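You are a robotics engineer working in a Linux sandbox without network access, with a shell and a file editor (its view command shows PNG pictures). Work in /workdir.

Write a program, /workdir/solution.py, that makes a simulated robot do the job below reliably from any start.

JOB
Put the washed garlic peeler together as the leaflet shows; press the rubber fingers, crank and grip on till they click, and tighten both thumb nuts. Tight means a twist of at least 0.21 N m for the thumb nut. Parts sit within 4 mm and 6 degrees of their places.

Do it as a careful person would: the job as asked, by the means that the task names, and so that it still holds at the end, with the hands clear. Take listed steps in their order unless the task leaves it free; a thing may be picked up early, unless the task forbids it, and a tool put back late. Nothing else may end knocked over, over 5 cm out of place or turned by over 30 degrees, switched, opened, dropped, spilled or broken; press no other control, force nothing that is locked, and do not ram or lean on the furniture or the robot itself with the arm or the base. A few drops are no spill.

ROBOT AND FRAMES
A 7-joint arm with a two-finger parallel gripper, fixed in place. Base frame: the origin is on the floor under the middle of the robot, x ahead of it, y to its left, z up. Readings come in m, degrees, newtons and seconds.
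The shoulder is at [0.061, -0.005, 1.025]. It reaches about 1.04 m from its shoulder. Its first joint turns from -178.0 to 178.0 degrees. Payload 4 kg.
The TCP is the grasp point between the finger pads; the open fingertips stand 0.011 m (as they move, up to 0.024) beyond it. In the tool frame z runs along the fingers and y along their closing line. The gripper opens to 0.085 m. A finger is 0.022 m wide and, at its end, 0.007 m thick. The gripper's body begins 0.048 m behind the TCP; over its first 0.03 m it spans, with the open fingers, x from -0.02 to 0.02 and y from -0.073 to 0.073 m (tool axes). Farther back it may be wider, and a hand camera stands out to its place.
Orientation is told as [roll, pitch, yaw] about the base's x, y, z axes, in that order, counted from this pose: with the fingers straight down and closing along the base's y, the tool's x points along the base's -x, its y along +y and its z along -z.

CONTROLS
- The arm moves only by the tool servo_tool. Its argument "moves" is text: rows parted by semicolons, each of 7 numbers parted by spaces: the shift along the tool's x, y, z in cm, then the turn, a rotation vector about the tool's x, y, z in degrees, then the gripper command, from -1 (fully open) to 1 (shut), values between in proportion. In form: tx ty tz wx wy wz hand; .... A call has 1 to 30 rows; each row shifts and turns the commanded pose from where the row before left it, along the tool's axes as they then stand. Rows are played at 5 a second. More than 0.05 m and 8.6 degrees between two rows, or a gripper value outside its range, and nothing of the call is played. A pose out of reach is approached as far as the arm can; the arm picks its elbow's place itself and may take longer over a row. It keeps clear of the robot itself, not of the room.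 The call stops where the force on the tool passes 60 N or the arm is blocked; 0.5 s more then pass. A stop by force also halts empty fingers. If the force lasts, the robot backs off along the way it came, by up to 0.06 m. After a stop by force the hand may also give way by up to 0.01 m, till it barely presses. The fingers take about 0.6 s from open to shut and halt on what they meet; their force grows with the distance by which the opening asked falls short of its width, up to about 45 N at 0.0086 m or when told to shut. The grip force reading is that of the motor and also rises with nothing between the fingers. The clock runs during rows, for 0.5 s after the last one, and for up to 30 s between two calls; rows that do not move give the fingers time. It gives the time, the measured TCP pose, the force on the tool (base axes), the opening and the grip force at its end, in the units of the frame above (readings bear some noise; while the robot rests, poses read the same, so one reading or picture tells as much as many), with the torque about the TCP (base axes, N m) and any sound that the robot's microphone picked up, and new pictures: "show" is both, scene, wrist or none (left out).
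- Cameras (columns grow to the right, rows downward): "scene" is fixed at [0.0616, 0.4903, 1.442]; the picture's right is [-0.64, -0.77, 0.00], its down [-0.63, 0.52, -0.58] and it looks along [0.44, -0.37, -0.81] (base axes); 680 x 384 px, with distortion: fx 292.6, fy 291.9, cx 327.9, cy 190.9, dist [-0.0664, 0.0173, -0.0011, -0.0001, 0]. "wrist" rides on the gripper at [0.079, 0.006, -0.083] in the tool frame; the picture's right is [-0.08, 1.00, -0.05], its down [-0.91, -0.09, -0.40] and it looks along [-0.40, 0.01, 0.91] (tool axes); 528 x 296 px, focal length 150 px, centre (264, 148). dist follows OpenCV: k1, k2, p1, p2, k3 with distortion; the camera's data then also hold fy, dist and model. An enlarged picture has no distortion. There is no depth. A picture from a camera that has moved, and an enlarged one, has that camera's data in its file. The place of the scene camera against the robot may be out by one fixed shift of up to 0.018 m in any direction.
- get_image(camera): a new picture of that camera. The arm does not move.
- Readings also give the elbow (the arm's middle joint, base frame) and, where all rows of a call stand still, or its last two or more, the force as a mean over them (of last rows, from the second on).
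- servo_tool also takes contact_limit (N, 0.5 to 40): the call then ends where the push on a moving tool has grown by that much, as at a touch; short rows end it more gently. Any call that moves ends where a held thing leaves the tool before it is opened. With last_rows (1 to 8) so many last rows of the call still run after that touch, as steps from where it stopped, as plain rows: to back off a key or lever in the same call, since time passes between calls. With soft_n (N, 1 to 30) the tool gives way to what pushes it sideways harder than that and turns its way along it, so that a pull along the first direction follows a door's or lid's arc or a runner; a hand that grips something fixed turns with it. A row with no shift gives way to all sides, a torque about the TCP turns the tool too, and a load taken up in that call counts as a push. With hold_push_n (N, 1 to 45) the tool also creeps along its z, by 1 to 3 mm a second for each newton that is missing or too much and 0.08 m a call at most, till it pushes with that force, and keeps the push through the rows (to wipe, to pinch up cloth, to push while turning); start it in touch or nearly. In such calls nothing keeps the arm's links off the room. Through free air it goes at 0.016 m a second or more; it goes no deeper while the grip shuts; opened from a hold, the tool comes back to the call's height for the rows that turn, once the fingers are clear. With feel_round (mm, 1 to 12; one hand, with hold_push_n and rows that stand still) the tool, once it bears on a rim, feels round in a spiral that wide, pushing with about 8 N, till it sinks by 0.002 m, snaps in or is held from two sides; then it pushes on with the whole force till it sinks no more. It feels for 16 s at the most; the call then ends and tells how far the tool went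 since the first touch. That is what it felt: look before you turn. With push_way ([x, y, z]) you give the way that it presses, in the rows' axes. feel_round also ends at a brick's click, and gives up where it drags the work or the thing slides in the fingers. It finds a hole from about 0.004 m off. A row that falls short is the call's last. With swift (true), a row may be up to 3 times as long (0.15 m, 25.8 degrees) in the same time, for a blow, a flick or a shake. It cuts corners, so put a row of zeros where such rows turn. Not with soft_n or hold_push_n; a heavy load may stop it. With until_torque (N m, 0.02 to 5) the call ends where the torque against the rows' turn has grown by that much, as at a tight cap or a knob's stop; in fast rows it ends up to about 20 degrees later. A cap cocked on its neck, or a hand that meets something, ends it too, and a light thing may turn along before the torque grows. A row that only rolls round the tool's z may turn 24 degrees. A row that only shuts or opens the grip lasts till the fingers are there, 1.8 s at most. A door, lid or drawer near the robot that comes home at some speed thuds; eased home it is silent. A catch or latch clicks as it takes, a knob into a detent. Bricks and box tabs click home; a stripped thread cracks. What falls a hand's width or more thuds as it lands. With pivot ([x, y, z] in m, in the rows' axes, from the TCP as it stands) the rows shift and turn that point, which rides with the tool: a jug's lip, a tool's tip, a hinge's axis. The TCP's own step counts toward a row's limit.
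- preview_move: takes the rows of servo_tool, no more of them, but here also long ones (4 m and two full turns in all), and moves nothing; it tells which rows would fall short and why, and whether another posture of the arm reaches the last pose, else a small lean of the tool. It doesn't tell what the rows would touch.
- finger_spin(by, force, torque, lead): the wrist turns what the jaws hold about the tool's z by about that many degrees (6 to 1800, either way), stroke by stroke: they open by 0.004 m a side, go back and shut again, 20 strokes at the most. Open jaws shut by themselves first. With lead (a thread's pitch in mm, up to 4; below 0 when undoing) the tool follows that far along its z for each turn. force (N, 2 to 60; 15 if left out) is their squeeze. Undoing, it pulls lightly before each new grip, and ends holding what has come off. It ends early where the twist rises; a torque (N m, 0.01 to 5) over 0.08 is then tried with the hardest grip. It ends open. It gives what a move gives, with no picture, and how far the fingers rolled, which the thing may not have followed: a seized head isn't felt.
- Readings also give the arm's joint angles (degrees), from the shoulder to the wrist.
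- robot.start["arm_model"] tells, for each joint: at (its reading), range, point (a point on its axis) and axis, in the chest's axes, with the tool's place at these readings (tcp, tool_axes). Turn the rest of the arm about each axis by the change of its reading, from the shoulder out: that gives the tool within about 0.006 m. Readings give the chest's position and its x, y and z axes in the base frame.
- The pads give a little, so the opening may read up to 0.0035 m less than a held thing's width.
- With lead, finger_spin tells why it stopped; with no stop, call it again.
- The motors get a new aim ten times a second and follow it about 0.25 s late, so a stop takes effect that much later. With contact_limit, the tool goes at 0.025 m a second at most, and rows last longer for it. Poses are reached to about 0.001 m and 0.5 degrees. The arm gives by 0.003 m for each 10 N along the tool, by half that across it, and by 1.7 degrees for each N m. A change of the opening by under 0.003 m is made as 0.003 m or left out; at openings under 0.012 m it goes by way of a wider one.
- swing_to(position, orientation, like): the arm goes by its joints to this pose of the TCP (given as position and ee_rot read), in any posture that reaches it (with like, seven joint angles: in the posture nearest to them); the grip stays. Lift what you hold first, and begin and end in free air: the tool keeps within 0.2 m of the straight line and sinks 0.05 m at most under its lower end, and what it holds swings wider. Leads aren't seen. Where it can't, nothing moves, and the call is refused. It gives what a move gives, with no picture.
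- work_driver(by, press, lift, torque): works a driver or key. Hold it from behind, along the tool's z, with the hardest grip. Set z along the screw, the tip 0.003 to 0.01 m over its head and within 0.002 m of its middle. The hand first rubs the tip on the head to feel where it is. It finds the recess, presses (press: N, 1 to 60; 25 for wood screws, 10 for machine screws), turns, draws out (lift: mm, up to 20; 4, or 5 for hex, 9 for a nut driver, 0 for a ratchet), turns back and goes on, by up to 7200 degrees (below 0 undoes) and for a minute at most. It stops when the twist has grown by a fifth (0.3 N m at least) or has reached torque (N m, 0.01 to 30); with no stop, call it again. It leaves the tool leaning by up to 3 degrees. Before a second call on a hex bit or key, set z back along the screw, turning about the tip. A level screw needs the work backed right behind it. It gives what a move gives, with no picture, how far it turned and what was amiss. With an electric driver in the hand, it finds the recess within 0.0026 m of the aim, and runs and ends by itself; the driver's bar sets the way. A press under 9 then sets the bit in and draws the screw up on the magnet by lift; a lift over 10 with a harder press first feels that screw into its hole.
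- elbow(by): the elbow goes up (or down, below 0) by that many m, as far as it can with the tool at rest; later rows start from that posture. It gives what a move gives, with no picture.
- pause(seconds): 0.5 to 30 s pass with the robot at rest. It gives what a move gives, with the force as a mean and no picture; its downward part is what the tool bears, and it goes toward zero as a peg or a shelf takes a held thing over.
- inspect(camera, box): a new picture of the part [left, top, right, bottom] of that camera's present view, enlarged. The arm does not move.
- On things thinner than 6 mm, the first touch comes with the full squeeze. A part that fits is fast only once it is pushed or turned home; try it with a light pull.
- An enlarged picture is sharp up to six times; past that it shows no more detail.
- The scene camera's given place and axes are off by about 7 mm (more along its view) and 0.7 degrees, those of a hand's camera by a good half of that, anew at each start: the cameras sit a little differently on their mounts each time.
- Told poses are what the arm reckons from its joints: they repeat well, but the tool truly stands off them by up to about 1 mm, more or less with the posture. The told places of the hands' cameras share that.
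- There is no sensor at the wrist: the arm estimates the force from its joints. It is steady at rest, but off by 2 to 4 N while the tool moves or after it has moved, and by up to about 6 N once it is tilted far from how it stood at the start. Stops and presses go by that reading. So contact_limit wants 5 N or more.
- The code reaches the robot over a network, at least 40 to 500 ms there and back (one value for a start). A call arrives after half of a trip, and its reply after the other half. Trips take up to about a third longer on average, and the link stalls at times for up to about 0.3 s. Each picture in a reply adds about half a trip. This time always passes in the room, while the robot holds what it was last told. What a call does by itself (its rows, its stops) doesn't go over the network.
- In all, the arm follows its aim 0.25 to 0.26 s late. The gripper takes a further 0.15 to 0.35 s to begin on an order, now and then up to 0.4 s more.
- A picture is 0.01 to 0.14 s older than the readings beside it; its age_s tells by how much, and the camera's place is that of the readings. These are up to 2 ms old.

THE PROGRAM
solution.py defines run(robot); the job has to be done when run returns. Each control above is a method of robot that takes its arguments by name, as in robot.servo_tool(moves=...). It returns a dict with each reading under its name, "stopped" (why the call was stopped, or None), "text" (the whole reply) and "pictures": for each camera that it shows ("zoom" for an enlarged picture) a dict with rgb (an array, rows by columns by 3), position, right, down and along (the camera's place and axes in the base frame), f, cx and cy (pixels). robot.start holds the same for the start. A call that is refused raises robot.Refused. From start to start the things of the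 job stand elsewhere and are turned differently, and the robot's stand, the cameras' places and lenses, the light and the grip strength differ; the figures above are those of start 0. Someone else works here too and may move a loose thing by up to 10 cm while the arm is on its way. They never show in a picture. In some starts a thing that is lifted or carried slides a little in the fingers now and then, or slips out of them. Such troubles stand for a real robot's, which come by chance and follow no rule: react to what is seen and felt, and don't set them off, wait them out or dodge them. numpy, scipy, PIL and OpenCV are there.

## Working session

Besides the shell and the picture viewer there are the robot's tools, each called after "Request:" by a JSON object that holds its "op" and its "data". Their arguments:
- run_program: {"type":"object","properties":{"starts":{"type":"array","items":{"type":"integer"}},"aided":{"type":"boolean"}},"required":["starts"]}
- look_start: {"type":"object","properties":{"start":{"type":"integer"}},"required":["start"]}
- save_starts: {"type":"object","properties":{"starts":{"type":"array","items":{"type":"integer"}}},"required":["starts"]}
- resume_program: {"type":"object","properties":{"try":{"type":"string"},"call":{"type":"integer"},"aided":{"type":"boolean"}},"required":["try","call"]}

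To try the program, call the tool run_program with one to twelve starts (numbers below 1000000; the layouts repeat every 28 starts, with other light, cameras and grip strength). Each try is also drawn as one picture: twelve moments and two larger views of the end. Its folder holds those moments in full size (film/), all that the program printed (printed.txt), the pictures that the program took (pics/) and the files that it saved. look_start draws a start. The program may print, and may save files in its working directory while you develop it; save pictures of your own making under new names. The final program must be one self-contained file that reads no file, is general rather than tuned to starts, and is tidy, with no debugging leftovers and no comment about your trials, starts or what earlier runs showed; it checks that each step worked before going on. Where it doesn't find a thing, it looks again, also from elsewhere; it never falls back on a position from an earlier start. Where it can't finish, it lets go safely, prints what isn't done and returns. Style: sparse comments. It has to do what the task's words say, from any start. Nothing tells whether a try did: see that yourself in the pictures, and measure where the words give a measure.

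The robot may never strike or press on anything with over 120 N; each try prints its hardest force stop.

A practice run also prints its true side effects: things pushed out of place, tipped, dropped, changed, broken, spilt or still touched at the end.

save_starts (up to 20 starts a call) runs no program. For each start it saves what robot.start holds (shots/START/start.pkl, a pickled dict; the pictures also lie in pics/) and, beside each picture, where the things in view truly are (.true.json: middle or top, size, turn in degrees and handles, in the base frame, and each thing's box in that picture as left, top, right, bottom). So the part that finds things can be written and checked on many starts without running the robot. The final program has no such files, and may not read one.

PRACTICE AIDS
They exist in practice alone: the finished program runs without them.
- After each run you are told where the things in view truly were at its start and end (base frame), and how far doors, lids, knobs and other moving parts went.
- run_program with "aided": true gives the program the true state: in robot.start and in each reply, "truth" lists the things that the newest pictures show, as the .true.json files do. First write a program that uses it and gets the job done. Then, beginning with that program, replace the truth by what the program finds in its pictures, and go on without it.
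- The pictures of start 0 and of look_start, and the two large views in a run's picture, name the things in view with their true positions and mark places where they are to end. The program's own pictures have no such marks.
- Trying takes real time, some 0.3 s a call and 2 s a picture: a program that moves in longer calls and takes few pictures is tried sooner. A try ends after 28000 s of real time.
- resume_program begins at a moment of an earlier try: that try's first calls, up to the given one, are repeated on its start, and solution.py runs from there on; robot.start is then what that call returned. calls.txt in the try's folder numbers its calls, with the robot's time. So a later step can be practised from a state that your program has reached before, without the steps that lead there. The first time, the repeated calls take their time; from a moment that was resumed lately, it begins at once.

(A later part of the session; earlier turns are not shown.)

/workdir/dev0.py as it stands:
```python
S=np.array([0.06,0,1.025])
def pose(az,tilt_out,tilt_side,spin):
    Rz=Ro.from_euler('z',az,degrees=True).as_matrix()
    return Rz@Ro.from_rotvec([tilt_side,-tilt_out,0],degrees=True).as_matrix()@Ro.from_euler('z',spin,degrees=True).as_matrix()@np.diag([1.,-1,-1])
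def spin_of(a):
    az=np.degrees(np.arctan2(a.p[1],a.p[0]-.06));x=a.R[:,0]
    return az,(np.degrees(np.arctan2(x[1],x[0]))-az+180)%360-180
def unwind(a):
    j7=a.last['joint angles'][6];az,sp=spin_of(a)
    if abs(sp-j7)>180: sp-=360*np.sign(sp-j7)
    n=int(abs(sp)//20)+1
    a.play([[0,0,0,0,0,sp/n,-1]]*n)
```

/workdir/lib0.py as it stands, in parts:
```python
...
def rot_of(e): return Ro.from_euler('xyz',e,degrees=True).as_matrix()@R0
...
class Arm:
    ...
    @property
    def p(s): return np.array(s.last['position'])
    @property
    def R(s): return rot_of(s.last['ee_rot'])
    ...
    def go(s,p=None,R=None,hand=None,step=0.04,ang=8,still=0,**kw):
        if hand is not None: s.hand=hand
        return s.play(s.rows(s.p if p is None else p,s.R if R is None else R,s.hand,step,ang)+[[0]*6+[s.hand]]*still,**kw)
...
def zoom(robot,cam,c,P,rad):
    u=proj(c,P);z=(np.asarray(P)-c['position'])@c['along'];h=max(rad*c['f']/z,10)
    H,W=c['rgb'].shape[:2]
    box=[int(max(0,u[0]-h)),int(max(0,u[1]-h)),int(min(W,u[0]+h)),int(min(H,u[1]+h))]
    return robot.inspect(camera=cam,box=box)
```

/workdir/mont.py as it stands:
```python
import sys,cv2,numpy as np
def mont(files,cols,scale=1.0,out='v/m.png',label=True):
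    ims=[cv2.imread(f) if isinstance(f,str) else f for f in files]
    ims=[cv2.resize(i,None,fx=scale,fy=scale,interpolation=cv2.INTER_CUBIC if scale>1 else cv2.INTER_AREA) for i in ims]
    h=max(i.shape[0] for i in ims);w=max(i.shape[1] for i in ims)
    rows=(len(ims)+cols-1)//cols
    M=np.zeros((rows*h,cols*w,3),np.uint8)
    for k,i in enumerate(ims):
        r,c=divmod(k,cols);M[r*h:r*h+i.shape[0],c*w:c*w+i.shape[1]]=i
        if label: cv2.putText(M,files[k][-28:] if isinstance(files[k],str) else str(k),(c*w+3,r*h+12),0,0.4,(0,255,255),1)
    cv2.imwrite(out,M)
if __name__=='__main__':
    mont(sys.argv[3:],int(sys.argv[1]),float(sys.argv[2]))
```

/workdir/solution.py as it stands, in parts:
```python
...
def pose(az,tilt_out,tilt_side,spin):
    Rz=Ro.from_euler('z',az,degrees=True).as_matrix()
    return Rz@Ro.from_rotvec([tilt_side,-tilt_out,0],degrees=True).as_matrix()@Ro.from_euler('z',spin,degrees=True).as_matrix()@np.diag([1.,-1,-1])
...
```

Request:
{"op": "run_program", "data": {"starts": [0,4,6,9], "aided": true}}

```text
start 0: the program ran to its end; ended at 45 s after 30 calls; force stops 0; side effects: none; picture: runs/007_start0/film.png
truly, at the start (base frame, m): peeler base middle [0.507, 0.339, 0.793], turned -48.0 degrees; skin pan middle [0.455, 0.555, 0.748], turned -112.0 degrees; thrust collar middle [0.351, 0.449, 0.743], turned 113.0 degrees; rotor middle [0.311, 0.344, 0.789], turned -70.0 degrees; peeler drum middle [0.724, 0.243, 0.773], turned 131.0 degrees; peeler lid middle [0.63, 0.102, 0.749], turned 121.0 degrees; brass bush middle [0.686, 0.375, 0.745], turned -141.0 degrees; feed stopper middle [0.287, 0.621, 0.749], turned -111.0 degrees; rubber finger middle [0.787, -0.025, 0.744], turned 142.0 degrees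; rubber finger middle [0.172, 0.44, 0.744], turned 137.0 degrees; rubber finger middle [0.175, 0.562, 0.744], turned -106.0 degrees; rubber finger middle [0.226, 0.483, 0.744], turned -146.0 degrees; rubber finger middle [0.312, 0.771, 0.744], turned 57.0 degrees; rubber finger middle [0.646, 0.425, 0.744], turned 24.0 degrees; thumb nut middle [0.339, 0.211, 0.744], turned -86.0 degrees; thumb nut middle [0.274, 0.706, 0.744], turned 137.0 degrees
truly, at the end (base frame, m): peeler base middle [0.507, 0.339, 0.793], turned -48.0 degrees; skin pan middle [0.455, 0.555, 0.748], turned -112.0 degrees; thrust collar middle [0.351, 0.449, 0.743], turned 113.0 degrees; rotor middle [0.311, 0.344, 0.789], turned -70.0 degrees; peeler drum middle [0.724, 0.243, 0.773], turned 131.0 degrees; peeler lid middle [0.63, 0.102, 0.749], turned 121.0 degrees; brass bush middle [0.686, 0.375, 0.745], turned -141.0 degrees; feed stopper middle [0.287, 0.621, 0.749], turned -111.0 degrees; rubber finger middle [0.787, -0.025, 0.744], turned 142.0 degrees; rubber finger middle [0.172, 0.44, 0.744], turned 137.0 degrees; rubber finger middle [0.175, 0.562, 0.744], turned -106.0 degrees; rubber finger middle [0.226, 0.483, 0.744], turned -146.0 degrees; rubber finger middle [0.312, 0.771, 0.744], turned 57.0 degrees; rubber finger middle [0.646, 0.425, 0.744], turned 24.0 degrees; thumb nut middle [0.339, 0.211, 0.744], turned -86.0 degrees; thumb nut middle [0.274, 0.706, 0.744], turned 137.0 degrees
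[ 0.0003 -0.0006 -0.0001] [24.2, 41.3, -27.4, 72.0, 20.0, 66.1, -165.2]
[-0.0004  0.0003 -0.0001] [-4.7, 50.0, -53.6, 76.9, 17.6, 64.1, -94.9]
[ 0.0002 -0.0003  0.0001] [38.4, 47.2, -40.8, 80.4, 51.2, 78.2, -97.9]
[ 0.     -0.0007 -0.0003] [2.3, 42.2, -66.0, 83.5, 41.5, 74.7, -33.4]
[-0.0006  0.0003 -0.0004] [-19.6, 66.5, -81.9, 81.8, 46.1, 73.7, 25.8]
[-0.0003  0.0003  0.0005] [21.4, 55.0, -67.1, 79.8, 68.3, 92.4, 36.3]
[ 0.0008 -0.0006 -0.001 ] [2.9, 63.9, -85.3, 72.4, 66.7, 89.6, 112.1]

start 4: the program ran to its end; ended at 43 s after 30 calls; force stops 0; side effects: none; picture: runs/007_start4/film.png
truly, at the start (base frame, m): peeler base middle [0.535, -0.072, 0.79], turned -173.0 degrees; skin pan middle [0.38, -0.556, 0.745], turned 109.0 degrees; thrust collar middle [0.438, 0.235, 0.74], turned 93.0 degrees; rotor middle [0.419, 0.086, 0.786], turned 20.0 degrees; peeler drum middle [0.329, -0.164, 0.77], turned 18.0 degrees; peeler lid middle [0.77, 0.149, 0.746], turned -108.0 degrees; brass bush middle [0.318, 0.111, 0.743], turned -114.0 degrees; feed stopper middle [0.553, 0.094, 0.746], turned 36.0 degrees; rubber finger middle [0.619, -0.182, 0.742], turned 169.0 degrees; rubber finger middle [0.369, -0.072, 0.742], turned 159.0 degrees; rubber finger middle [0.62, -0.51, 0.742], turned 150.0 degrees; rubber finger middle [0.439, -0.336, 0.742], turned -51.0 degrees; rubber finger middle [0.333, -0.007, 0.742], turned -13.0 degrees; rubber finger middle [0.29, -0.052, 0.742], turned -16.0 degrees; thumb nut middle [0.663, 0.049, 0.741], turned -46.0 degrees; thumb nut middle [0.292, 0.069, 0.741], turned 161.0 degrees
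truly, at the end (base frame, m): peeler base middle [0.535, -0.072, 0.79], turned -173.0 degrees; skin pan middle [0.38, -0.556, 0.745], turned 109.0 degrees; thrust collar middle [0.438, 0.235, 0.74], turned 93.0 degrees; rotor middle [0.419, 0.086, 0.786], turned 20.0 degrees; peeler drum middle [0.329, -0.164, 0.77], turned 18.0 degrees; peeler lid middle [0.77, 0.149, 0.746], turned -108.0 degrees; brass bush middle [0.318, 0.111, 0.743], turned -114.0 degrees; feed stopper middle [0.553, 0.094, 0.746], turned 36.0 degrees; rubber finger middle [0.619, -0.182, 0.742], turned 169.0 degrees; rubber finger middle [0.369, -0.072, 0.742], turned 159.0 degrees; rubber finger middle [0.62, -0.51, 0.742], turned 150.0 degrees; rubber finger middle [0.439, -0.336, 0.742], turned -51.0 degrees; rubber finger middle [0.333, -0.007, 0.742], turned -13.0 degrees; rubber finger middle [0.29, -0.052, 0.742], turned -16.0 degrees; thumb nut middle [0.663, 0.049, 0.741], turned -46.0 degrees; thumb nut middle [0.292, 0.069, 0.741], turned 161.0 degrees
[-0.0007 -0.0007  0.0003] [36.1, 51.7, 83.0, 91.9, -55.1, 79.9, -107.0]
[ 0.0001 -0.0001  0.0005] [11.5, 40.5, 61.8, 98.0, -56.1, 81.2, -32.2]
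[ 0.      0.0003 -0.0007] [60.3, 50.5, 72.6, 101.1, -29.4, 59.0, -36.2]
[-0.0005 -0.0008  0.0005] [33.2, 22.3, 57.9, 103.4, -23.1, 61.3, 23.9]
[ 0.0001  0.0002 -0.0008] [-24.3, 32.3, 17.4, 100.0, -35.0, 61.8, 96.6]
[0.0005 0.0004 0.0005] [25.2, 30.1, 24.5, 97.7, 13.2, 54.9, 69.9]
[-0.0002 -0.0007 -0.0001] [-12.9, 29.1, -1.6, 90.3, 0.3, 55.8, 152.7]

start 6: the program ran to its end; ended at 39 s after 30 calls; force stops 0; side effects: none; picture: runs/007_start6/film.png
truly, at the start (base frame, m): peeler base middle [0.441, -0.114, 0.799], turned -87.0 degrees; skin pan middle [0.347, -0.368, 0.755], turned 70.0 degrees; thrust collar middle [0.341, -0.231, 0.75], turned -125.0 degrees; rotor middle [0.349, 0.086, 0.795], turned 103.0 degrees; peeler drum middle [0.563, -0.307, 0.78], turned -68.0 degrees; peeler lid middle [0.522, 0.172, 0.756], turned -2.0 degrees; brass bush middle [0.34, -0.031, 0.752], turned 67.0 degrees; feed stopper middle [0.586, -0.026, 0.756], turned 113.0 degrees; rubber finger middle [0.667, 0.169, 0.752], turned -65.0 degrees; rubber finger middle [0.551, -0.553, 0.752], turned -58.0 degrees; rubber finger middle [0.294, 0.197, 0.752], turned 173.0 degrees; rubber finger middle [0.682, -0.158, 0.752], turned 16.0 degrees; rubber finger middle [0.341, 0.19, 0.752], turned 173.0 degrees; rubber finger middle [0.317, -0.145, 0.752], turned 174.0 degrees; thumb nut middle [0.439, 0.081, 0.751], turned 45.0 degrees; thumb nut middle [0.452, 0.345, 0.751], turned 27.0 degrees
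truly, at the end (base frame, m): peeler base middle [0.441, -0.114, 0.799], turned -87.0 degrees; skin pan middle [0.347, -0.368, 0.755], turned 70.0 degrees; thrust collar middle [0.341, -0.231, 0.75], turned -125.0 degrees; rotor middle [0.349, 0.086, 0.795], turned 103.0 degrees; peeler drum middle [0.563, -0.307, 0.78], turned -68.0 degrees; peeler lid middle [0.522, 0.172, 0.756], turned -2.0 degrees; brass bush middle [0.34, -0.031, 0.752], turned 67.0 degrees; feed stopper middle [0.586, -0.026, 0.756], turned 113.0 degrees; rubber finger middle [0.667, 0.169, 0.752], turned -65.0 degrees; rubber finger middle [0.294, 0.197, 0.752], turned 173.0 degrees; rubber finger middle [0.682, -0.158, 0.752], turned 16.0 degrees; rubber finger middle [0.341, 0.19, 0.752], turned 173.0 degrees; rubber finger middle [0.317, -0.145, 0.752], turned 174.0 degrees; thumb nut middle [0.439, 0.081, 0.751], turned 45.0 degrees; thumb nut middle [0.452, 0.345, 0.751], turned 27.0 degrees; crank middle [0.735, -0.343, 0.754], turned -47.0 degrees
[ 0.0003  0.0004 -0.0003] [-39.8, 21.0, -33.1, 104.7, 14.6, 53.0, -166.2]
[0.0002 0.0003 0.    ] [-79.4, 33.5, -60.4, 107.4, 7.8, 52.7, -87.0]
[-0.0003 -0.0002  0.0001] [-15.8, 31.7, -45.7, 109.2, 44.7, 69.5, -114.2]
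[ 0.0012 -0.0001  0.0012] [-77.6, 34.6, -93.5, 110.3, 39.2, 71.7, -44.5]
[-0.001  -0.0001 -0.0013] [-94.9, 71.1, -101.7, 111.2, 53.2, 76.6, 10.6]
[0.0011 0.0007 0.0008] [-42.7, 50.7, -86.1, 108.7, 62.6, 95.9, 13.2]
[-0.0005 -0.001  -0.0008] [-65.5, 68.3, -109.1, 105.1, 68.2, 98.6, 88.3]

start 9: the program ran to its end; ended at 41 s after 30 calls; force stops 0; side effects: none; picture: runs/007_start9/film.png
truly, at the start (base frame, m): peeler base middle [0.389, 0.356, 0.792], turned -55.0 degrees; skin pan middle [0.483, 0.128, 0.749], turned -51.0 degrees; thrust collar middle [0.181, 0.408, 0.744], turned 35.0 degrees; rotor middle [0.076, 0.559, 0.788], turned 21.0 degrees; peeler drum middle [0.63, 0.269, 0.773], turned 59.0 degrees; peeler lid middle [0.239, 0.536, 0.75], turned -28.0 degrees; brass bush middle [0.514, 0.272, 0.747], turned -103.0 degrees; feed stopper middle [0.554, 0.356, 0.75], turned 88.0 degrees; rubber finger middle [0.213, 0.649, 0.746], turned 6.0 degrees; rubber finger middle [0.206, 0.28, 0.746], turned -109.0 degrees; rubber finger middle [0.124, 0.666, 0.746], turned 127.0 degrees; rubber finger middle [0.395, 0.626, 0.746], turned -173.0 degrees; rubber finger middle [0.761, 0.292, 0.746], turned -146.0 degrees; rubber finger middle [0.299, 0.649, 0.746], turned -43.0 degrees; thumb nut middle [0.441, 0.489, 0.745], turned 51.0 degrees; thumb nut middle [0.154, 0.459, 0.745], turned 56.0 degrees
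truly, at the end (base frame, m): peeler base middle [0.389, 0.356, 0.792], turned -55.0 degrees; skin pan middle [0.483, 0.128, 0.749], turned -51.0 degrees; thrust collar middle [0.181, 0.408, 0.744], turned 35.0 degrees; rotor middle [0.076, 0.559, 0.788], turned 21.0 degrees; peeler drum middle [0.63, 0.269, 0.773], turned 59.0 degrees; peeler lid middle [0.239, 0.536, 0.75], turned -28.0 degrees; brass bush middle [0.514, 0.272, 0.747], turned -103.0 degrees; feed stopper middle [0.554, 0.356, 0.75], turned 88.0 degrees; rubber finger middle [0.213, 0.649, 0.746], turned 6.0 degrees; rubber finger middle [0.206, 0.28, 0.746], turned -109.0 degrees; rubber finger middle [0.124, 0.666, 0.746], turned 127.0 degrees; rubber finger middle [0.395, 0.626, 0.746], turned -173.0 degrees; rubber finger middle [0.761, 0.292, 0.746], turned -146.0 degrees; rubber finger middle [0.299, 0.649, 0.746], turned -43.0 degrees; thumb nut middle [0.441, 0.489, 0.745], turned 51.0 degrees; thumb nut middle [0.154, 0.459, 0.745], turned 56.0 degrees
[-0.0009  0.0011  0.0006] [77.2, 33.7, 44.9, 89.9, -27.1, 62.5, -129.2]
[ 0.0005 -0.0001 -0.0004] [43.9, 30.6, 22.1, 95.1, -37.4, 65.8, -48.3]
[ 0.0001 -0.0004 -0.0005] [93.8, 34.3, 30.0, 97.8, 7.5, 55.2, -70.1]
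[-0.0007 -0.0001  0.0004] [48.0, 16.5, 0.2, 99.7, 0.0, 58.5, -0.6]
[ 0.0007  0.0007 -0.0002] [1.1, 34.9, -29.5, 97.6, -7.4, 54.6, 70.6]
[ 0.     -0.     -0.0008] [50.9, 31.1, -21.1, 95.2, 36.8, 65.3, 49.0]
[ 0.0004 -0.0008  0.0002] [16.5, 35.7, -44.9, 89.2, 28.5, 61.4, 129.4]
```

```bash
cd /workdir; ls runs; ls -l --time-style=full-iso runs/*/data.pkl
```

```text
003_start0
004_start0
005_start0
006_start0
007_start0
007_start4
007_start6
007_start9
-rw-r--r-- 1 agent agent 7873128 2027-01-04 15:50:54.942130991 +0000 runs/007_start0/data.pkl
-rw-r--r-- 1 agent agent 7873092 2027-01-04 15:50:58.374131155 +0000 runs/007_start4/data.pkl
-rw-r--r-- 1 agent agent 7873214 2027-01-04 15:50:56.550131068 +0000 runs/007_start6/data.pkl
-rw-r--r-- 1 agent agent 7873092 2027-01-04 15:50:57.698131122 +0000 runs/007_start9/data.pkl
```

```bash
cd /workdir; python3 mont.py 4 0.95 runs/007_start4/pics/*zoom.png runs/007_start9/pics/*zoom.png
```

```text
(no output)
```

View /workdir/v/m.png

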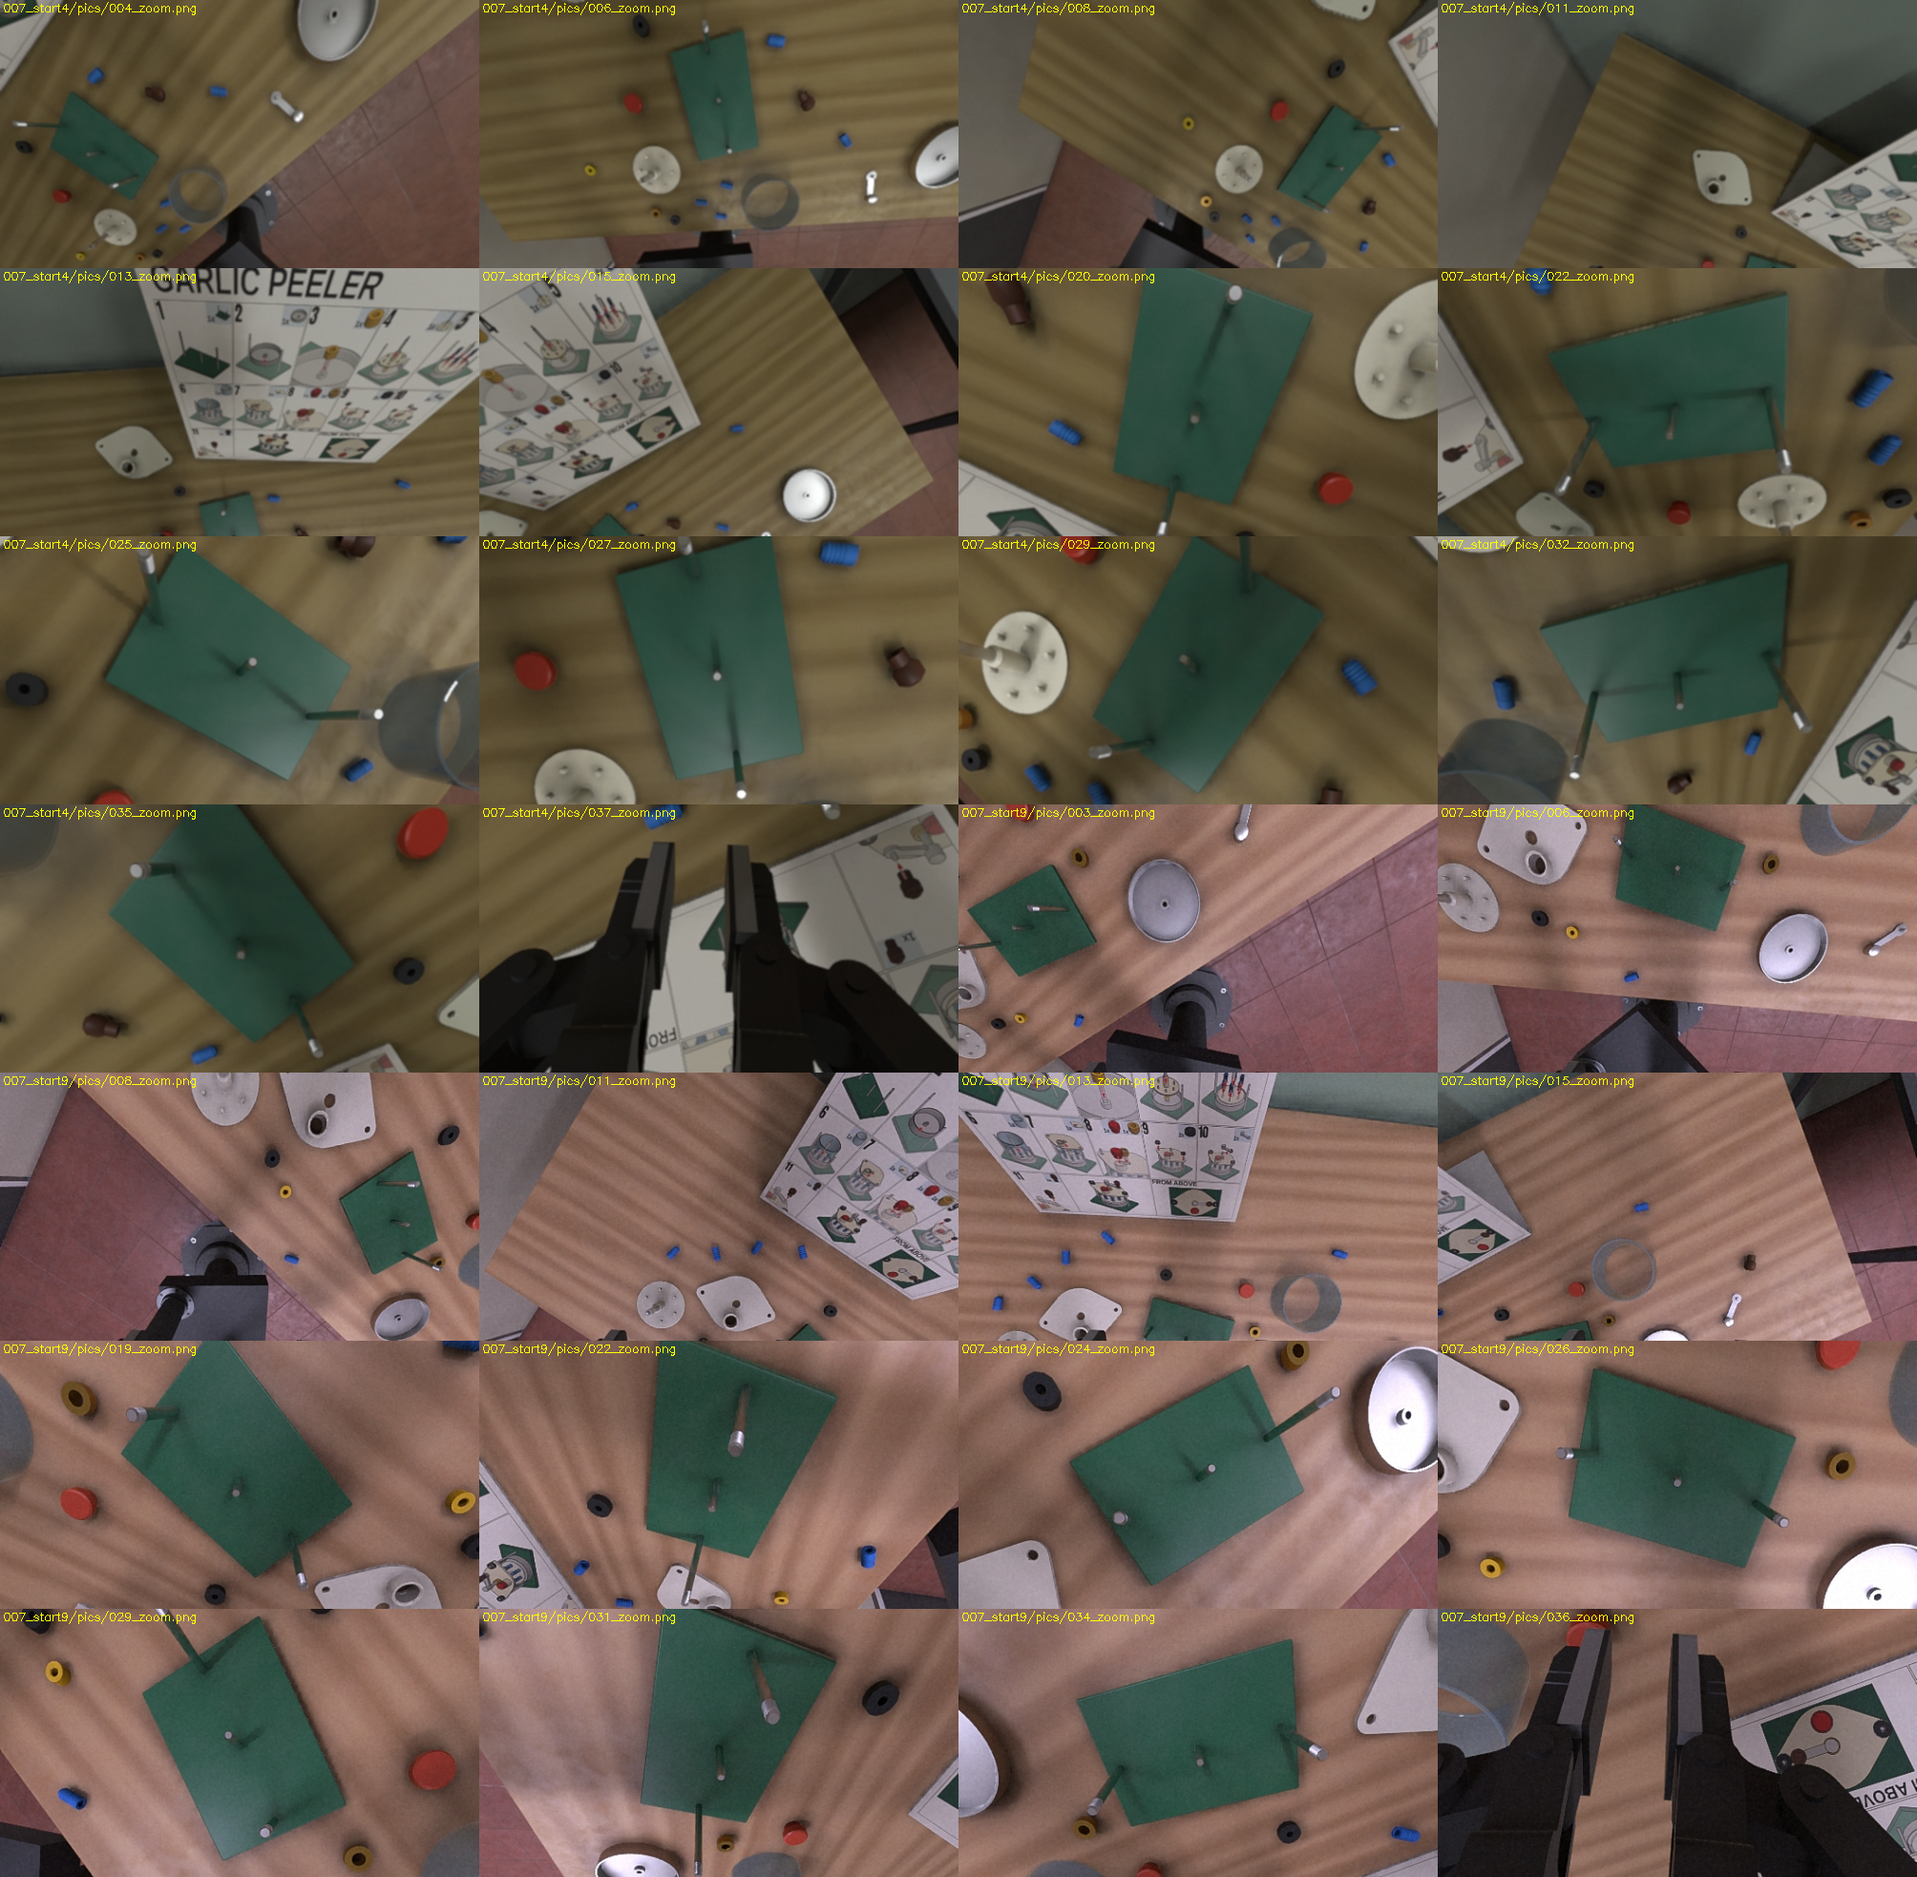

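```bash
cd /workdir
cat > src/00_head.py <<'E'
"""Puts the garlic peeler together with a wrist camera and a two-finger gripper."""
from dataclasses import dataclass, replace

import cv2
import numpy as np
from scipy import ndimage
from scipy.spatial.transform import Rotation

X, Y, Z = np.eye(3)
MM = 1e-3


class Trouble(Exception):
    """A step didn't go as it should."""


def turn(vector):
    """Rotation matrix of a rotation vector in degrees."""
    return cv2.Rodrigues(np.radians(np.asarray(vector, float)))[0]


def turn_of(matrix):
    return Rotation.from_matrix(matrix).as_rotvec(degrees=True)


def norm(v):
    return np.linalg.norm(v, axis=-1)


def unit(v):
    return v / np.maximum(norm(v), 1e-12)[..., None]


def heading(v):
    return np.degrees(np.arctan2(v[1], v[0]))


def level(angle):
    a = np.radians(angle)
    return np.stack([np.cos(a), np.sin(a), np.zeros_like(a)], -1)


def wrap(angle, period=360):
    return (angle + period / 2) % period - period / 2


def between(a, b):
    return np.degrees(np.arctan2(norm(np.cross(a, b)), np.sum(a * b, -1)))


def aligning(a, b):
    """The shortest rotation that takes direction a to direction b."""
    axis = np.cross(a, b)
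    return turn(unit(axis if norm(axis) > 1e-9 else np.cross(a, [0.6, 0.8, 0.1])) * between(a, b))


@dataclass(frozen=True, eq=False)
class Pose:
    p: np.ndarray
    R: np.ndarray

    def __matmul__(self, other):
        if isinstance(other, Pose):
            return Pose(self.p + self.R @ other.p, self.R @ other.R)
        return np.asarray(other) @ self.R.T + self.p

    @property
    def inv(self):
        return Pose(-self.R.T @ self.p, self.R.T)

    @property
    def axis(self):
        return self.R[:, 2]

    @property
    def yaw(self):
        return heading(self.R[:, 0])

    @property
    def tilt(self):
        return between(self.axis, Z)

    def moved(self, by):
        return Pose(self.p + by, self.R)


def upright(p, yaw=0.0):
    return Pose(np.asarray(p, float), turn(Z * yaw))


E
cat > src/10_solids.py <<'E'
# ---------------------------------------------------------------- solids

class Lathe:
    """A solid of revolution; its (radius, height) profile runs anticlockwise."""

    def __init__(self, profile, at=(0, 0), scale=1.0):
        self.profile = np.array(profile, float) * scale
        self.at = np.array([*at, 0.0]) * scale
        self.a, self.b = self.profile, np.roll(self.profile, -1, 0)
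        along = unit(self.b - self.a)
        self.normals = np.c_[along[:, 1], -along[:, 0]]

    def edges(self, eye, step):
        """Yields points, tangents, outward normals, and whether the surface turns away there."""
        eye = eye - self.at
        for k, ((r, h), (r2, h2)) in enumerate(zip(self.a, self.b)):
            before, after = self.normals[k - 1], self.normals[k]
            if r > 0:
                out = level(np.linspace(0, 360, max(16, int(6.3 * r / step)), endpoint=False))
                points = out * r + Z * h
                faces = [np.sum((out * n[0] + Z * n[1]) * (eye - points), 1) > 0 for n in (before, after)]
                rim = faces[0] ^ faces[1]
                keep = rim | (faces[0] & (before @ after < 0.5))
                mean = unit(before + after)
                yield ((points + self.at)[keep], np.cross(Z, out)[keep],
                       (out * mean[0] + Z * mean[1])[keep], rim[keep])
            if max(r, r2) > 0 and abs(after[0]) > 0.05:
                cos = (r + (h - eye[2]) * after[1] / after[0]) / max(norm(eye[:2]), 1e-9)
                count = max(1, round(np.hypot(r2 - r, h2 - h) * norm(unit(eye)[:2]) / step))
                t = (np.arange(count)[:, None] + 0.5) / count
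                for side in (-1, 1) if abs(cos) < 1 else ():
                    out = level(heading(eye) + side * np.degrees(np.arccos(cos)))
                    slant = out * (r2 - r) + Z * (h2 - h)
                    yield (self.at + out * r + Z * h + t * slant, np.tile(unit(slant), (count, 1)),
                           np.tile(out * after[0] + Z * after[1], (count, 1)), np.ones(count, bool))

    def crossings(self, points, ways):
        """Whether each line meets the solid ahead of its point, and behind it."""
        p, d = (points - self.at)[:, None], ways[:, None]
        (r, h), (dr, dh) = self.a.T, (self.b - self.a).T
        u, v = r * dh + dr * (p[..., 2] - h), dr * d[..., 2]
        a = dh ** 2 * np.sum(d[..., :2] ** 2, -1) - v ** 2
        b = dh ** 2 * np.sum(d[..., :2] * p[..., :2], -1) - u * v
        c = dh ** 2 * np.sum(p[..., :2] ** 2, -1) - u ** 2
        with np.errstate(all="ignore"):
            root = np.sqrt(np.where(dh == 0, 0, b * b - a * c))
            t = np.stack([-b - root, -b + root]) / a
            radius = np.hypot(p[..., 0] + t * d[..., 0], p[..., 1] + t * d[..., 1])
            share = np.where(dh == 0, (radius - r) / dr, (p[..., 2] + t * d[..., 2] - h) / dh)
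        hit = (share >= 0) & (share <= 1)
        return (hit & (t > 0)).any((0, 2)), (hit & (t < 0)).any((0, 2))


class Prism:
    """A convex outline, anticlockwise, drawn out from one height to another."""

    def __init__(self, outline, low, high, holes=(), scale=1.0):
        self.a = np.c_[np.array(outline, float), np.zeros(len(outline))] * scale
        self.low, self.high = low * scale, high * scale
        self.holes = np.array(holes, float).reshape(-1, 3) * scale
        sides = np.roll(self.a, -1, 0) - self.a
        self.along, self.marks = unit(sides), np.r_[0, np.cumsum(norm(sides))]
        self.normals = np.cross(self.along, Z)

    def edges(self, eye, step):
        run = np.arange(step / 2, self.marks[-1], step)
        k = np.searchsorted(self.marks, run) - 1
        outline = self.a[k] + self.along[k] * (run - self.marks[k])[:, None]
        facing = np.sum(self.normals * (eye - self.a), 1) > 0
        for h, sign in (self.low, -1), (self.high, 1):
            cap = (eye[2] - h) * sign > 0
            keep = facing[k] | cap
            yield ((outline + Z * h)[keep], self.along[k][keep],
                   unit(self.normals[k] + Z * sign)[keep], (facing[k] ^ cap)[keep])
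        heights = np.arange(self.low + step / 2, self.high, step)[:, None]
        for i in np.flatnonzero(facing ^ np.roll(facing, 1)):
            same = np.ones_like(heights)
            yield (self.a[i] + Z * heights, same * Z,
                   same * unit(self.normals[i] + self.normals[i - 1]), same[:, 0] > 0)
        for x, y, r in self.holes:
            out = level(np.linspace(0, 360, max(16, int(6.3 * r / step)), endpoint=False))
            yield out * r + [x, y, self.high], np.cross(Z, out), unit(Z - out), np.zeros(len(out), bool)

    def crossings(self, points, ways):
        normals = np.r_[self.normals, [Z, -Z]]
        offsets = np.r_[np.sum(self.normals * self.a, 1), self.high, -self.low]
        slope = ways @ normals.T + 1e-12
        t = (offsets - points @ normals.T) / slope
        enter, leave = np.where(slope < 0, t, -np.inf).max(1), np.where(slope > 0, t, np.inf).min(1)
        return (enter < leave) & (leave > 0), (enter < leave) & (enter < 0)


def rectangle(x0, x1, y0, y1):
    return [(x0, y0), (x1, y0), (x1, y1), (x0, y1)]


E
cat > src/30_view.py <<'E'
# ---------------------------------------------------------------- pictures

class View:
    """A picture with its camera."""

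    def __init__(self, picture, mount_error=None):
        axes = np.c_[picture["right"], picture["down"], picture["along"]]
        self.told = Pose(np.array(picture["position"], float), Rotation.from_matrix(axes).as_matrix())
        self.camera = self.told @ mount_error if mount_error else self.told
        self.rgb = np.asarray(picture["rgb"])
        self.f, self.centre = picture["f"], np.array([picture["cx"], picture["cy"]]) - 0.5
        self.size = np.array(self.rgb.shape[1::-1])
        self.hand = []
        log = np.log(cv2.GaussianBlur(self.rgb.astype(np.float32), (0, 0), 0.8) + 12)
        r, g, b = log.transpose(2, 0, 1)
        self.tones = np.dstack([(r + g + b) / 3, 2.0 * (r - g), 1.5 * (b - (r + g) / 2)])

    def project(self, points, camera=None):
        q = (camera or self.camera).inv @ points
        return self.centre + self.f * q[..., :2] / np.maximum(q[..., 2:], 1e-4)

    def rays(self, pixels):
        q = (np.asarray(pixels) - self.centre) / self.f
        return np.concatenate([q, np.ones_like(q[..., :1])], -1) @ self.camera.R.T

    def on_plane(self, pixels, z):
        rays = self.rays(pixels)
        return self.camera.p + rays * ((z - self.camera.p[2]) / np.minimum(rays[..., 2:], -1e-3))

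    def shows(self, pixels, margin=3):
        return np.all((pixels >= margin) & (pixels < self.size - 1 - margin), -1)

    def pixel_size(self, point):
        return max((self.camera.inv @ point)[2], 0.03) / self.f

    def sample(self, image, pixels):
        pixels = np.asarray(pixels, np.float32)
        return cv2.remap(image, pixels[..., 0], pixels[..., 1], cv2.INTER_LINEAR, borderMode=cv2.BORDER_REPLICATE)


@dataclass
class Contour:
    """The visible edges of a shape: points in its own frame, their pixels and outward normals."""
    points: np.ndarray
    pixels: np.ndarray
    normals: np.ndarray
    outer: np.ndarray

    def __getitem__(self, keep):
        return Contour(self.points[keep], self.pixels[keep], self.normals[keep], self.outer[keep])


def contour(view, solids, pose, blockers=(), spacing=3.0, clear=False):
    eye = pose.inv @ view.camera.p
    step = spacing * view.pixel_size(pose.p)
    points, tangents, normals, rim = (
        np.concatenate(c) for c in zip(*(e for s in solids for e in s.edges(eye, step))))
    pixels = view.project(pose @ points)
    lifted = points + normals * 0.12 * MM
    seen, ways = view.shows(pixels), unit(eye - lifted)
    for solid in solids:
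        ahead, behind = solid.crossings(lifted, ways)
        seen &= ~ahead | clear
        rim &= ~behind & ~ahead
    for others, place in [*blockers, *view.hand]:
        into = place.inv @ pose
        for solid in others:
            seen[seen] = ~solid.crossings(into @ (lifted + ways * 0.5 * MM)[seen], ways[seen] @ into.R.T)[0]
    along = unit(view.project(pose @ (points + tangents * 1e-5)) - pixels)
    across = np.c_[along[:, 1], -along[:, 0]]
    across[np.sum(across * (view.project(pose @ lifted) - pixels), 1) < 0] *= -1
    return Contour(points, pixels, across, rim)[seen]


def find_edges(view, line, reach):
    """For each contour point: how far out along its normal the likeliest edge lies, and how plain it is."""
    t = np.arange(-reach - 1.5, reach + 1.75, 0.5)
    side = np.c_[-line.normals[:, 1], line.normals[:, 0]][:, None]
    grid = line.pixels[:, None] + line.normals[:, None] * t[:, None]
    tones = sum(view.sample(view.tones, grid + side * k) for k in (-1.3, 0, 1.3)) / 3
    slope = norm(ndimage.gaussian_filter1d(tones, 1.2, axis=1, order=1, mode="nearest")) * 2
    left, mid, right, t = slope[:, 2:-4], slope[:, 3:-3], slope[:, 4:-2], t[3:-3]
    worth = np.where((mid >= left) & (mid > right), np.sqrt(mid), 0) * np.exp(-(t / reach) ** 2)
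    rows, best = np.arange(len(mid)), worth.argmax(1)
    left, mid, right = left[rows, best], mid[rows, best], right[rows, best]
    offset = t[best] + 0.25 * np.clip((right - left) / np.maximum(2 * mid - left - right, 1e-9), -1, 1)
    return offset, np.clip((mid - 0.012) / 0.04, 0, 1) * (worth[rows, best] > 0)


def solve(misses, x, weights, width, prior):
    """A few robust Gauss-Newton steps; prior holds the weights that keep x near zero."""
    x = np.array(x, float)
    miss = misses(x)
    slopes = np.stack([(misses(x + e * 1e-3) - miss) / 1e-3 for e in np.eye(len(x))], 1)
    step = np.zeros_like(x)
    for _ in range(5):
        w = weights / (1 + ((miss + slopes @ step) / width) ** 2) ** 2
        step = -np.linalg.solve(slopes.T @ (slopes * w[:, None]) + np.diag(prior), slopes.T @ (w * miss) + prior * x)
    return x + step


E
cat > t_cal.py <<'E'
import pickle,sys,glob
for f in ['00_head','10_solids','30_view']: exec(open(f'src/{f}.py').read())
from mont import mont
def draw(view,lines,k=2):
    im=cv2.resize(np.ascontiguousarray(view.rgb[...,::-1]),None,fx=k,fy=k,interpolation=cv2.INTER_CUBIC)
    for l in lines:
        for u,o in zip(l.pixels,l.outer): cv2.circle(im,tuple(np.round(((u+.5)*k-.5)*16).astype(int)),10,(0,255,0) if o else (255,0,255),-1,cv2.LINE_AA,4)
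    return im
def calib(views,B,yaw,s0,verbose=False,usef=False):
    # x: cam t(3) r(3); base x y z yaw; scale ; thickness; bias ; f
    x=np.zeros(14)
    def unpack(x): return Pose(x[:3]*MM,turn(x[3:6])),upright(B+x[6:9]*MM,yaw+x[9]),s0*(1+x[10]/100)
    for reach in [14,8,4,2.5,2,2]:
        E,P,s=unpack(x);obs=[]
        for v in views:
            v.camera=v.told@E
            l=contour(v,[Prism(rectangle(-100,100,-70,70),-12,0,scale=s*MM)],P)
            l=l[l.outer&(l.points[:,2]>-1e-4)]
            o,w=find_edges(v,l,reach);obs.append((v,l,l.pixels+l.normals*o[:,None],w))
        def misses(y):
            E,P,s2=unpack(y)
            return np.concatenate([np.sum(l.normals*((v.project(P@(l.points*s2/s*[1,1+y[11]/100,1]),v.told@E)-v.centre)*(1+y[13]/100)+v.centre-u),1)+y[12] for v,l,u,w in obs])
        W=np.concatenate([o[3] for o in obs])
        x=solve(misses,x,W,reach/2,np.r_[[1e-3]*11,1e6,1e-2,1e-2 if usef else 1e6])
    m=misses(x)
    if verbose: mont([draw(v,[l],1) for v,l,u,w in obs],3)
    return x,unpack(x),np.median(abs(m))
if __name__=='__main__':
  np.set_printoptions(precision=2,suppress=True,linewidth=200)
  for f in sorted(glob.glob('runs/007*/data.pkl')):
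    D=pickle.load(open(f,'rb'));T={t['name']:t for t in D['start']['truth']};b=T['peeler base']
    views=[View(o['pic']) for o in D['out'] if o['tag']=='cal']
    s0=sum(b['size'])/.4553
    B=np.array([*b['centre'][:2],b['foot_top_z'][0]+.012*s0])
    for vs,uf in [(views,False),(views,True),(views[:5],False),(views[2:],False)]:
        x,_,m=calib(vs,B,b['yaw'],s0,True,uf);print(f,x,round(m,3))
E
python3 t_cal.py; python3 -c "
import pickle,numpy as np
exec(open('lib0.py').read())
for s in range(0,28,3):
    d=pickle.load(open(f'shots/{s}/start.pkl','rb'));w=d['pictures']['wrist'];R=rot_of(d['ee_rot'])
    print((R.T@(w['position']-np.array(d['position']))).round(3),(R.T@w['along']).round(2),(R.T@w['right']).round(2),w['rgb'].shape)
"
```

```text
runs/007_start0/data.pkl [-0.61  0.76 -2.21 -0.47  0.01  0.23 -0.01  1.04  0.   -0.76  0.27  0.    0.4  -0.  ] 0.136
runs/007_start0/data.pkl [-0.59  0.83 -2.25 -0.48  0.01  0.23 -0.01  1.05  0.02 -0.76  0.41  0.    0.42 -0.16] 0.141
runs/007_start0/data.pkl [-1.33  0.89 -2.59 -0.43  0.24 -0.11  0.1   1.11  0.07 -0.37  0.41  0.    0.37 -0.  ] 0.101
runs/007_start0/data.pkl [-1.16  0.82 -1.38 -0.43  0.1   0.3   0.01  0.93 -0.22 -0.79  0.04  0.    0.45 -0.  ] 0.095
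runs/007_start4/data.pkl [ 1.75 -1.18 -3.53 -0.3  -0.28  1.08 -0.32  0.99  1.7  -0.81  1.44 -0.   -1.2  -0.  ] 0.17
runs/007_start4/data.pkl [ 1.8  -1.01 -3.43 -0.31 -0.3   1.1  -0.31  0.99  1.69 -0.83  1.67 -0.   -1.15 -0.33] 0.167
runs/007_start4/data.pkl [ 1.95 -1.17 -3.83 -0.31 -0.3   1.01 -0.28  0.97  1.7  -0.73  1.58 -0.   -1.26  0.  ] 0.166
runs/007_start4/data.pkl [ 0.64 -1.66 -2.4  -0.32 -0.17  1.39 -0.34  0.98  1.5  -1.08  1.2  -0.   -1.3  -0.  ] 0.142
runs/007_start6/data.pkl [ 2.43  0.19 -7.78 -0.07 -0.61  0.71  0.57  0.28  0.5  -0.96  0.31 -0.   -0.32  0.  ] 0.192
runs/007_start6/data.pkl [ 2.29  0.29 -7.45 -0.06 -0.57  0.66  0.54  0.26  0.39 -0.9   0.23 -0.   -0.2  -0.11] 0.19
runs/007_start6/data.pkl [ 1.82  0.12 -7.21 -0.06 -0.38  0.39  0.7   0.28  0.16 -0.57  0.32  0.   -0.4   0.  ] 0.158
runs/007_start6/data.pkl [ 2.66  0.01 -6.78 -0.01 -0.83  1.25  0.58  0.26  0.72 -1.52 -0.12 -0.   -0.28 -0.  ] 0.179
runs/007_start9/data.pkl [ 1.06 -2.12 -5.15 -0.14 -0.46  0.78  0.2  -0.15 -0.32 -0.95 -0.32 -0.    0.12  0.  ] 0.179
runs/007_start9/data.pkl [ 1.04 -2.15 -5.16 -0.13 -0.45  0.78  0.2  -0.15 -0.32 -0.95 -0.43  0.    0.11  0.15] 0.174
runs/007_start9/data.pkl [ 0.61 -2.12 -4.94 -0.12 -0.21  0.24  0.18 -0.02 -0.17 -0.37 -0.13 -0.   -0.19  0.  ] 0.129
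runs/007_start9/data.pkl [ 1.12 -2.59 -3.85 -0.16 -0.55  1.07  0.28 -0.19 -0.44 -1.23 -0.9   0.    0.3  -0.  ] 0.139
[ 0.079  0.006 -0.082] [-0.4   0.02  0.91] [-0.08  1.   -0.05] (296, 528, 3)
[ 0.085  0.005 -0.081] [-0.41  0.01  0.91] [-0.05  1.   -0.03] (296, 528, 3)
[ 0.08   0.006 -0.077] [-0.49 -0.03  0.87] [0.06 1.   0.07] (296, 528, 3)
[ 0.082  0.005 -0.081] [-0.46  0.03  0.89] [0.08 1.   0.01] (296, 528, 3)
[ 0.078 -0.001 -0.08 ] [-0.49 -0.01  0.87] [0.08 1.   0.05] (296, 528, 3)
[ 0.079 -0.001 -0.084] [-0.48 -0.04  0.88] [-0.1   0.99 -0.01] (296, 528, 3)
[ 0.084  0.004 -0.078] [-0.44  0.06  0.89] [ 0.1   1.   -0.02] (296, 528, 3)
[ 0.077  0.004 -0.084] [-0.45  0.04  0.89] [ 0.08  1.   -0.01] (296, 528, 3)
[ 0.08  -0.005 -0.08 ] [-0.45 -0.01  0.89] [0.08 1.   0.05] (296, 528, 3)
[ 0.079 -0.003 -0.084] [-0.35 -0.04  0.93] [0.03 1.   0.06] (296, 528, 3)
```

```bash
cd /workdir; cat lib0.py dev0.py - > solution.py <<'E'
def run(robot):
    a=Arm(robot);out=[]
    T={t['name']:t for t in robot.start['truth']}
    B=np.array(T['peeler base']['centre']);z0=T['peeler base']['foot_top_z'][0];B[2]=z0+0.01
    az0=np.degrees(np.arctan2(B[1],B[0]-.06))
    unwind(a)
    def snap(tag,r,**k):
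        pic=list(r['pictures'].values())[0]
        out.append(dict(tag=tag,pic=pic,last={k:v for k,v in a.last.items() if k not in('pictures','truth')},truth=r.get('truth'),**k))
    w=robot.start['pictures']['wrist'];Rs=rot_of(robot.start['ee_rot'])
    cm=Rs.T@(w['position']-np.array(robot.start['position']));Mm=Rs.T@np.c_[w['right'],w['down'],w['along']]
    def cam():
        M=a.R@Mm;return dict(w,position=a.p+a.R@cm,right=M[:,0],down=M[:,1],along=M[:,2])
    for to,ts,sp,d,off in [(0,0,-140,.27,(-.1,.45)),(0,22,-80,.27,(-.15,0)),(0,0,0,.27,(-.4,-.5)),(0,0,0,.27,(.1,0)),(0,0,0,.27,(-.4,.5)),(0,22,70,.27,(-.15,0)),(0,0,140,.27,(-.1,-.45))]:
        R=pose(az0,to+5,ts,sp)
        p=B-R@(cm+d*np.array([*off,1]))
        a.go(p=p,R=R,step=0.048,still=1)
        snap('cal',zoom(robot,'wrist',cam(),B,0.125))
    R=pose(az0,0,0,0);a.go(p=B+[0,0,.17]+R[:,0]*.04,R=R)
    for h in [-1,-.3,.3,.75]:
        a.go(hand=h,still=4)
        wd=a.last['grip_width']
        snap('fing',zoom(robot,'wrist',cam(),a.p+a.R@[0,0,.012],max(.02,(wd/2+.016)*296/528)))
    if abs(B[0]-.507)<.002:
      items=[('crank',[0.618,-0.035,0.747],0.04),('lid',T['peeler lid']['centre'],0.08),('drum',T['peeler drum']['centre'],0.08),('base',T['peeler base']['centre'],0.09),('nut',[0.339, 0.211, 0.744],0.02),('rotor',T['rotor']['centre'],0.07),('collar',T['thrust collar']['centre'],0.02),('pan',T['skin pan']['centre'],0.07),('stopper',T['feed stopper']['centre'],0.025),('finger',[0.226, 0.483, 0.744],0.02)]
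      for n,P,rad in items:
        P=np.array(P);az=np.degrees(np.arctan2(P[1],P[0]-.06))
        for ts,sp in [(0,0),(-50,-90),(50,90)]:
            R=pose(az,15 if n=='drum' else 0,ts,sp)
            d=.13 if n in('base','rotor','drum') else .07
            p=P-R@np.array([.079 if ts==0 else .05,0,d])
            if ts: p=P-R@np.array([.03,0,.2])
            a.go(p=[*a.p[:2],max(a.p[2],0.93)])
            a.go(p=[*p[:2],max(p[2],0.93)],R=pose(az,0,0,0) if n!='drum' else pose(az,25,0,0))
            a.go(p=[*p[:2],max(p[2],0.93)],R=R)
            r=a.go(p=p,R=R,still=1)
            snap(n,zoom(robot,'wrist',cam(),P,rad),P=P)
            if n=='rotor':
                snap(n,zoom(robot,'wrist',cam(),P+[0,0,.045],.015),P=P);snap(n,zoom(robot,'wrist',cam(),P+[0,0,-.04],.03),P=P)
            if n=='base':
                for Q in [P+[.056,-.062,.045],P+[-.056,.062,.045],P+[0,0,-.02]]: snap(n,zoom(robot,'wrist',cam(),Q,.02),P=P)
            if n=='pan': snap(n,zoom(robot,'wrist',cam(),P,.02),P=P)
    pickle.dump(dict(out=out,start=robot.start),open('data.pkl','wb'))
E
```

```text
(no output)
```

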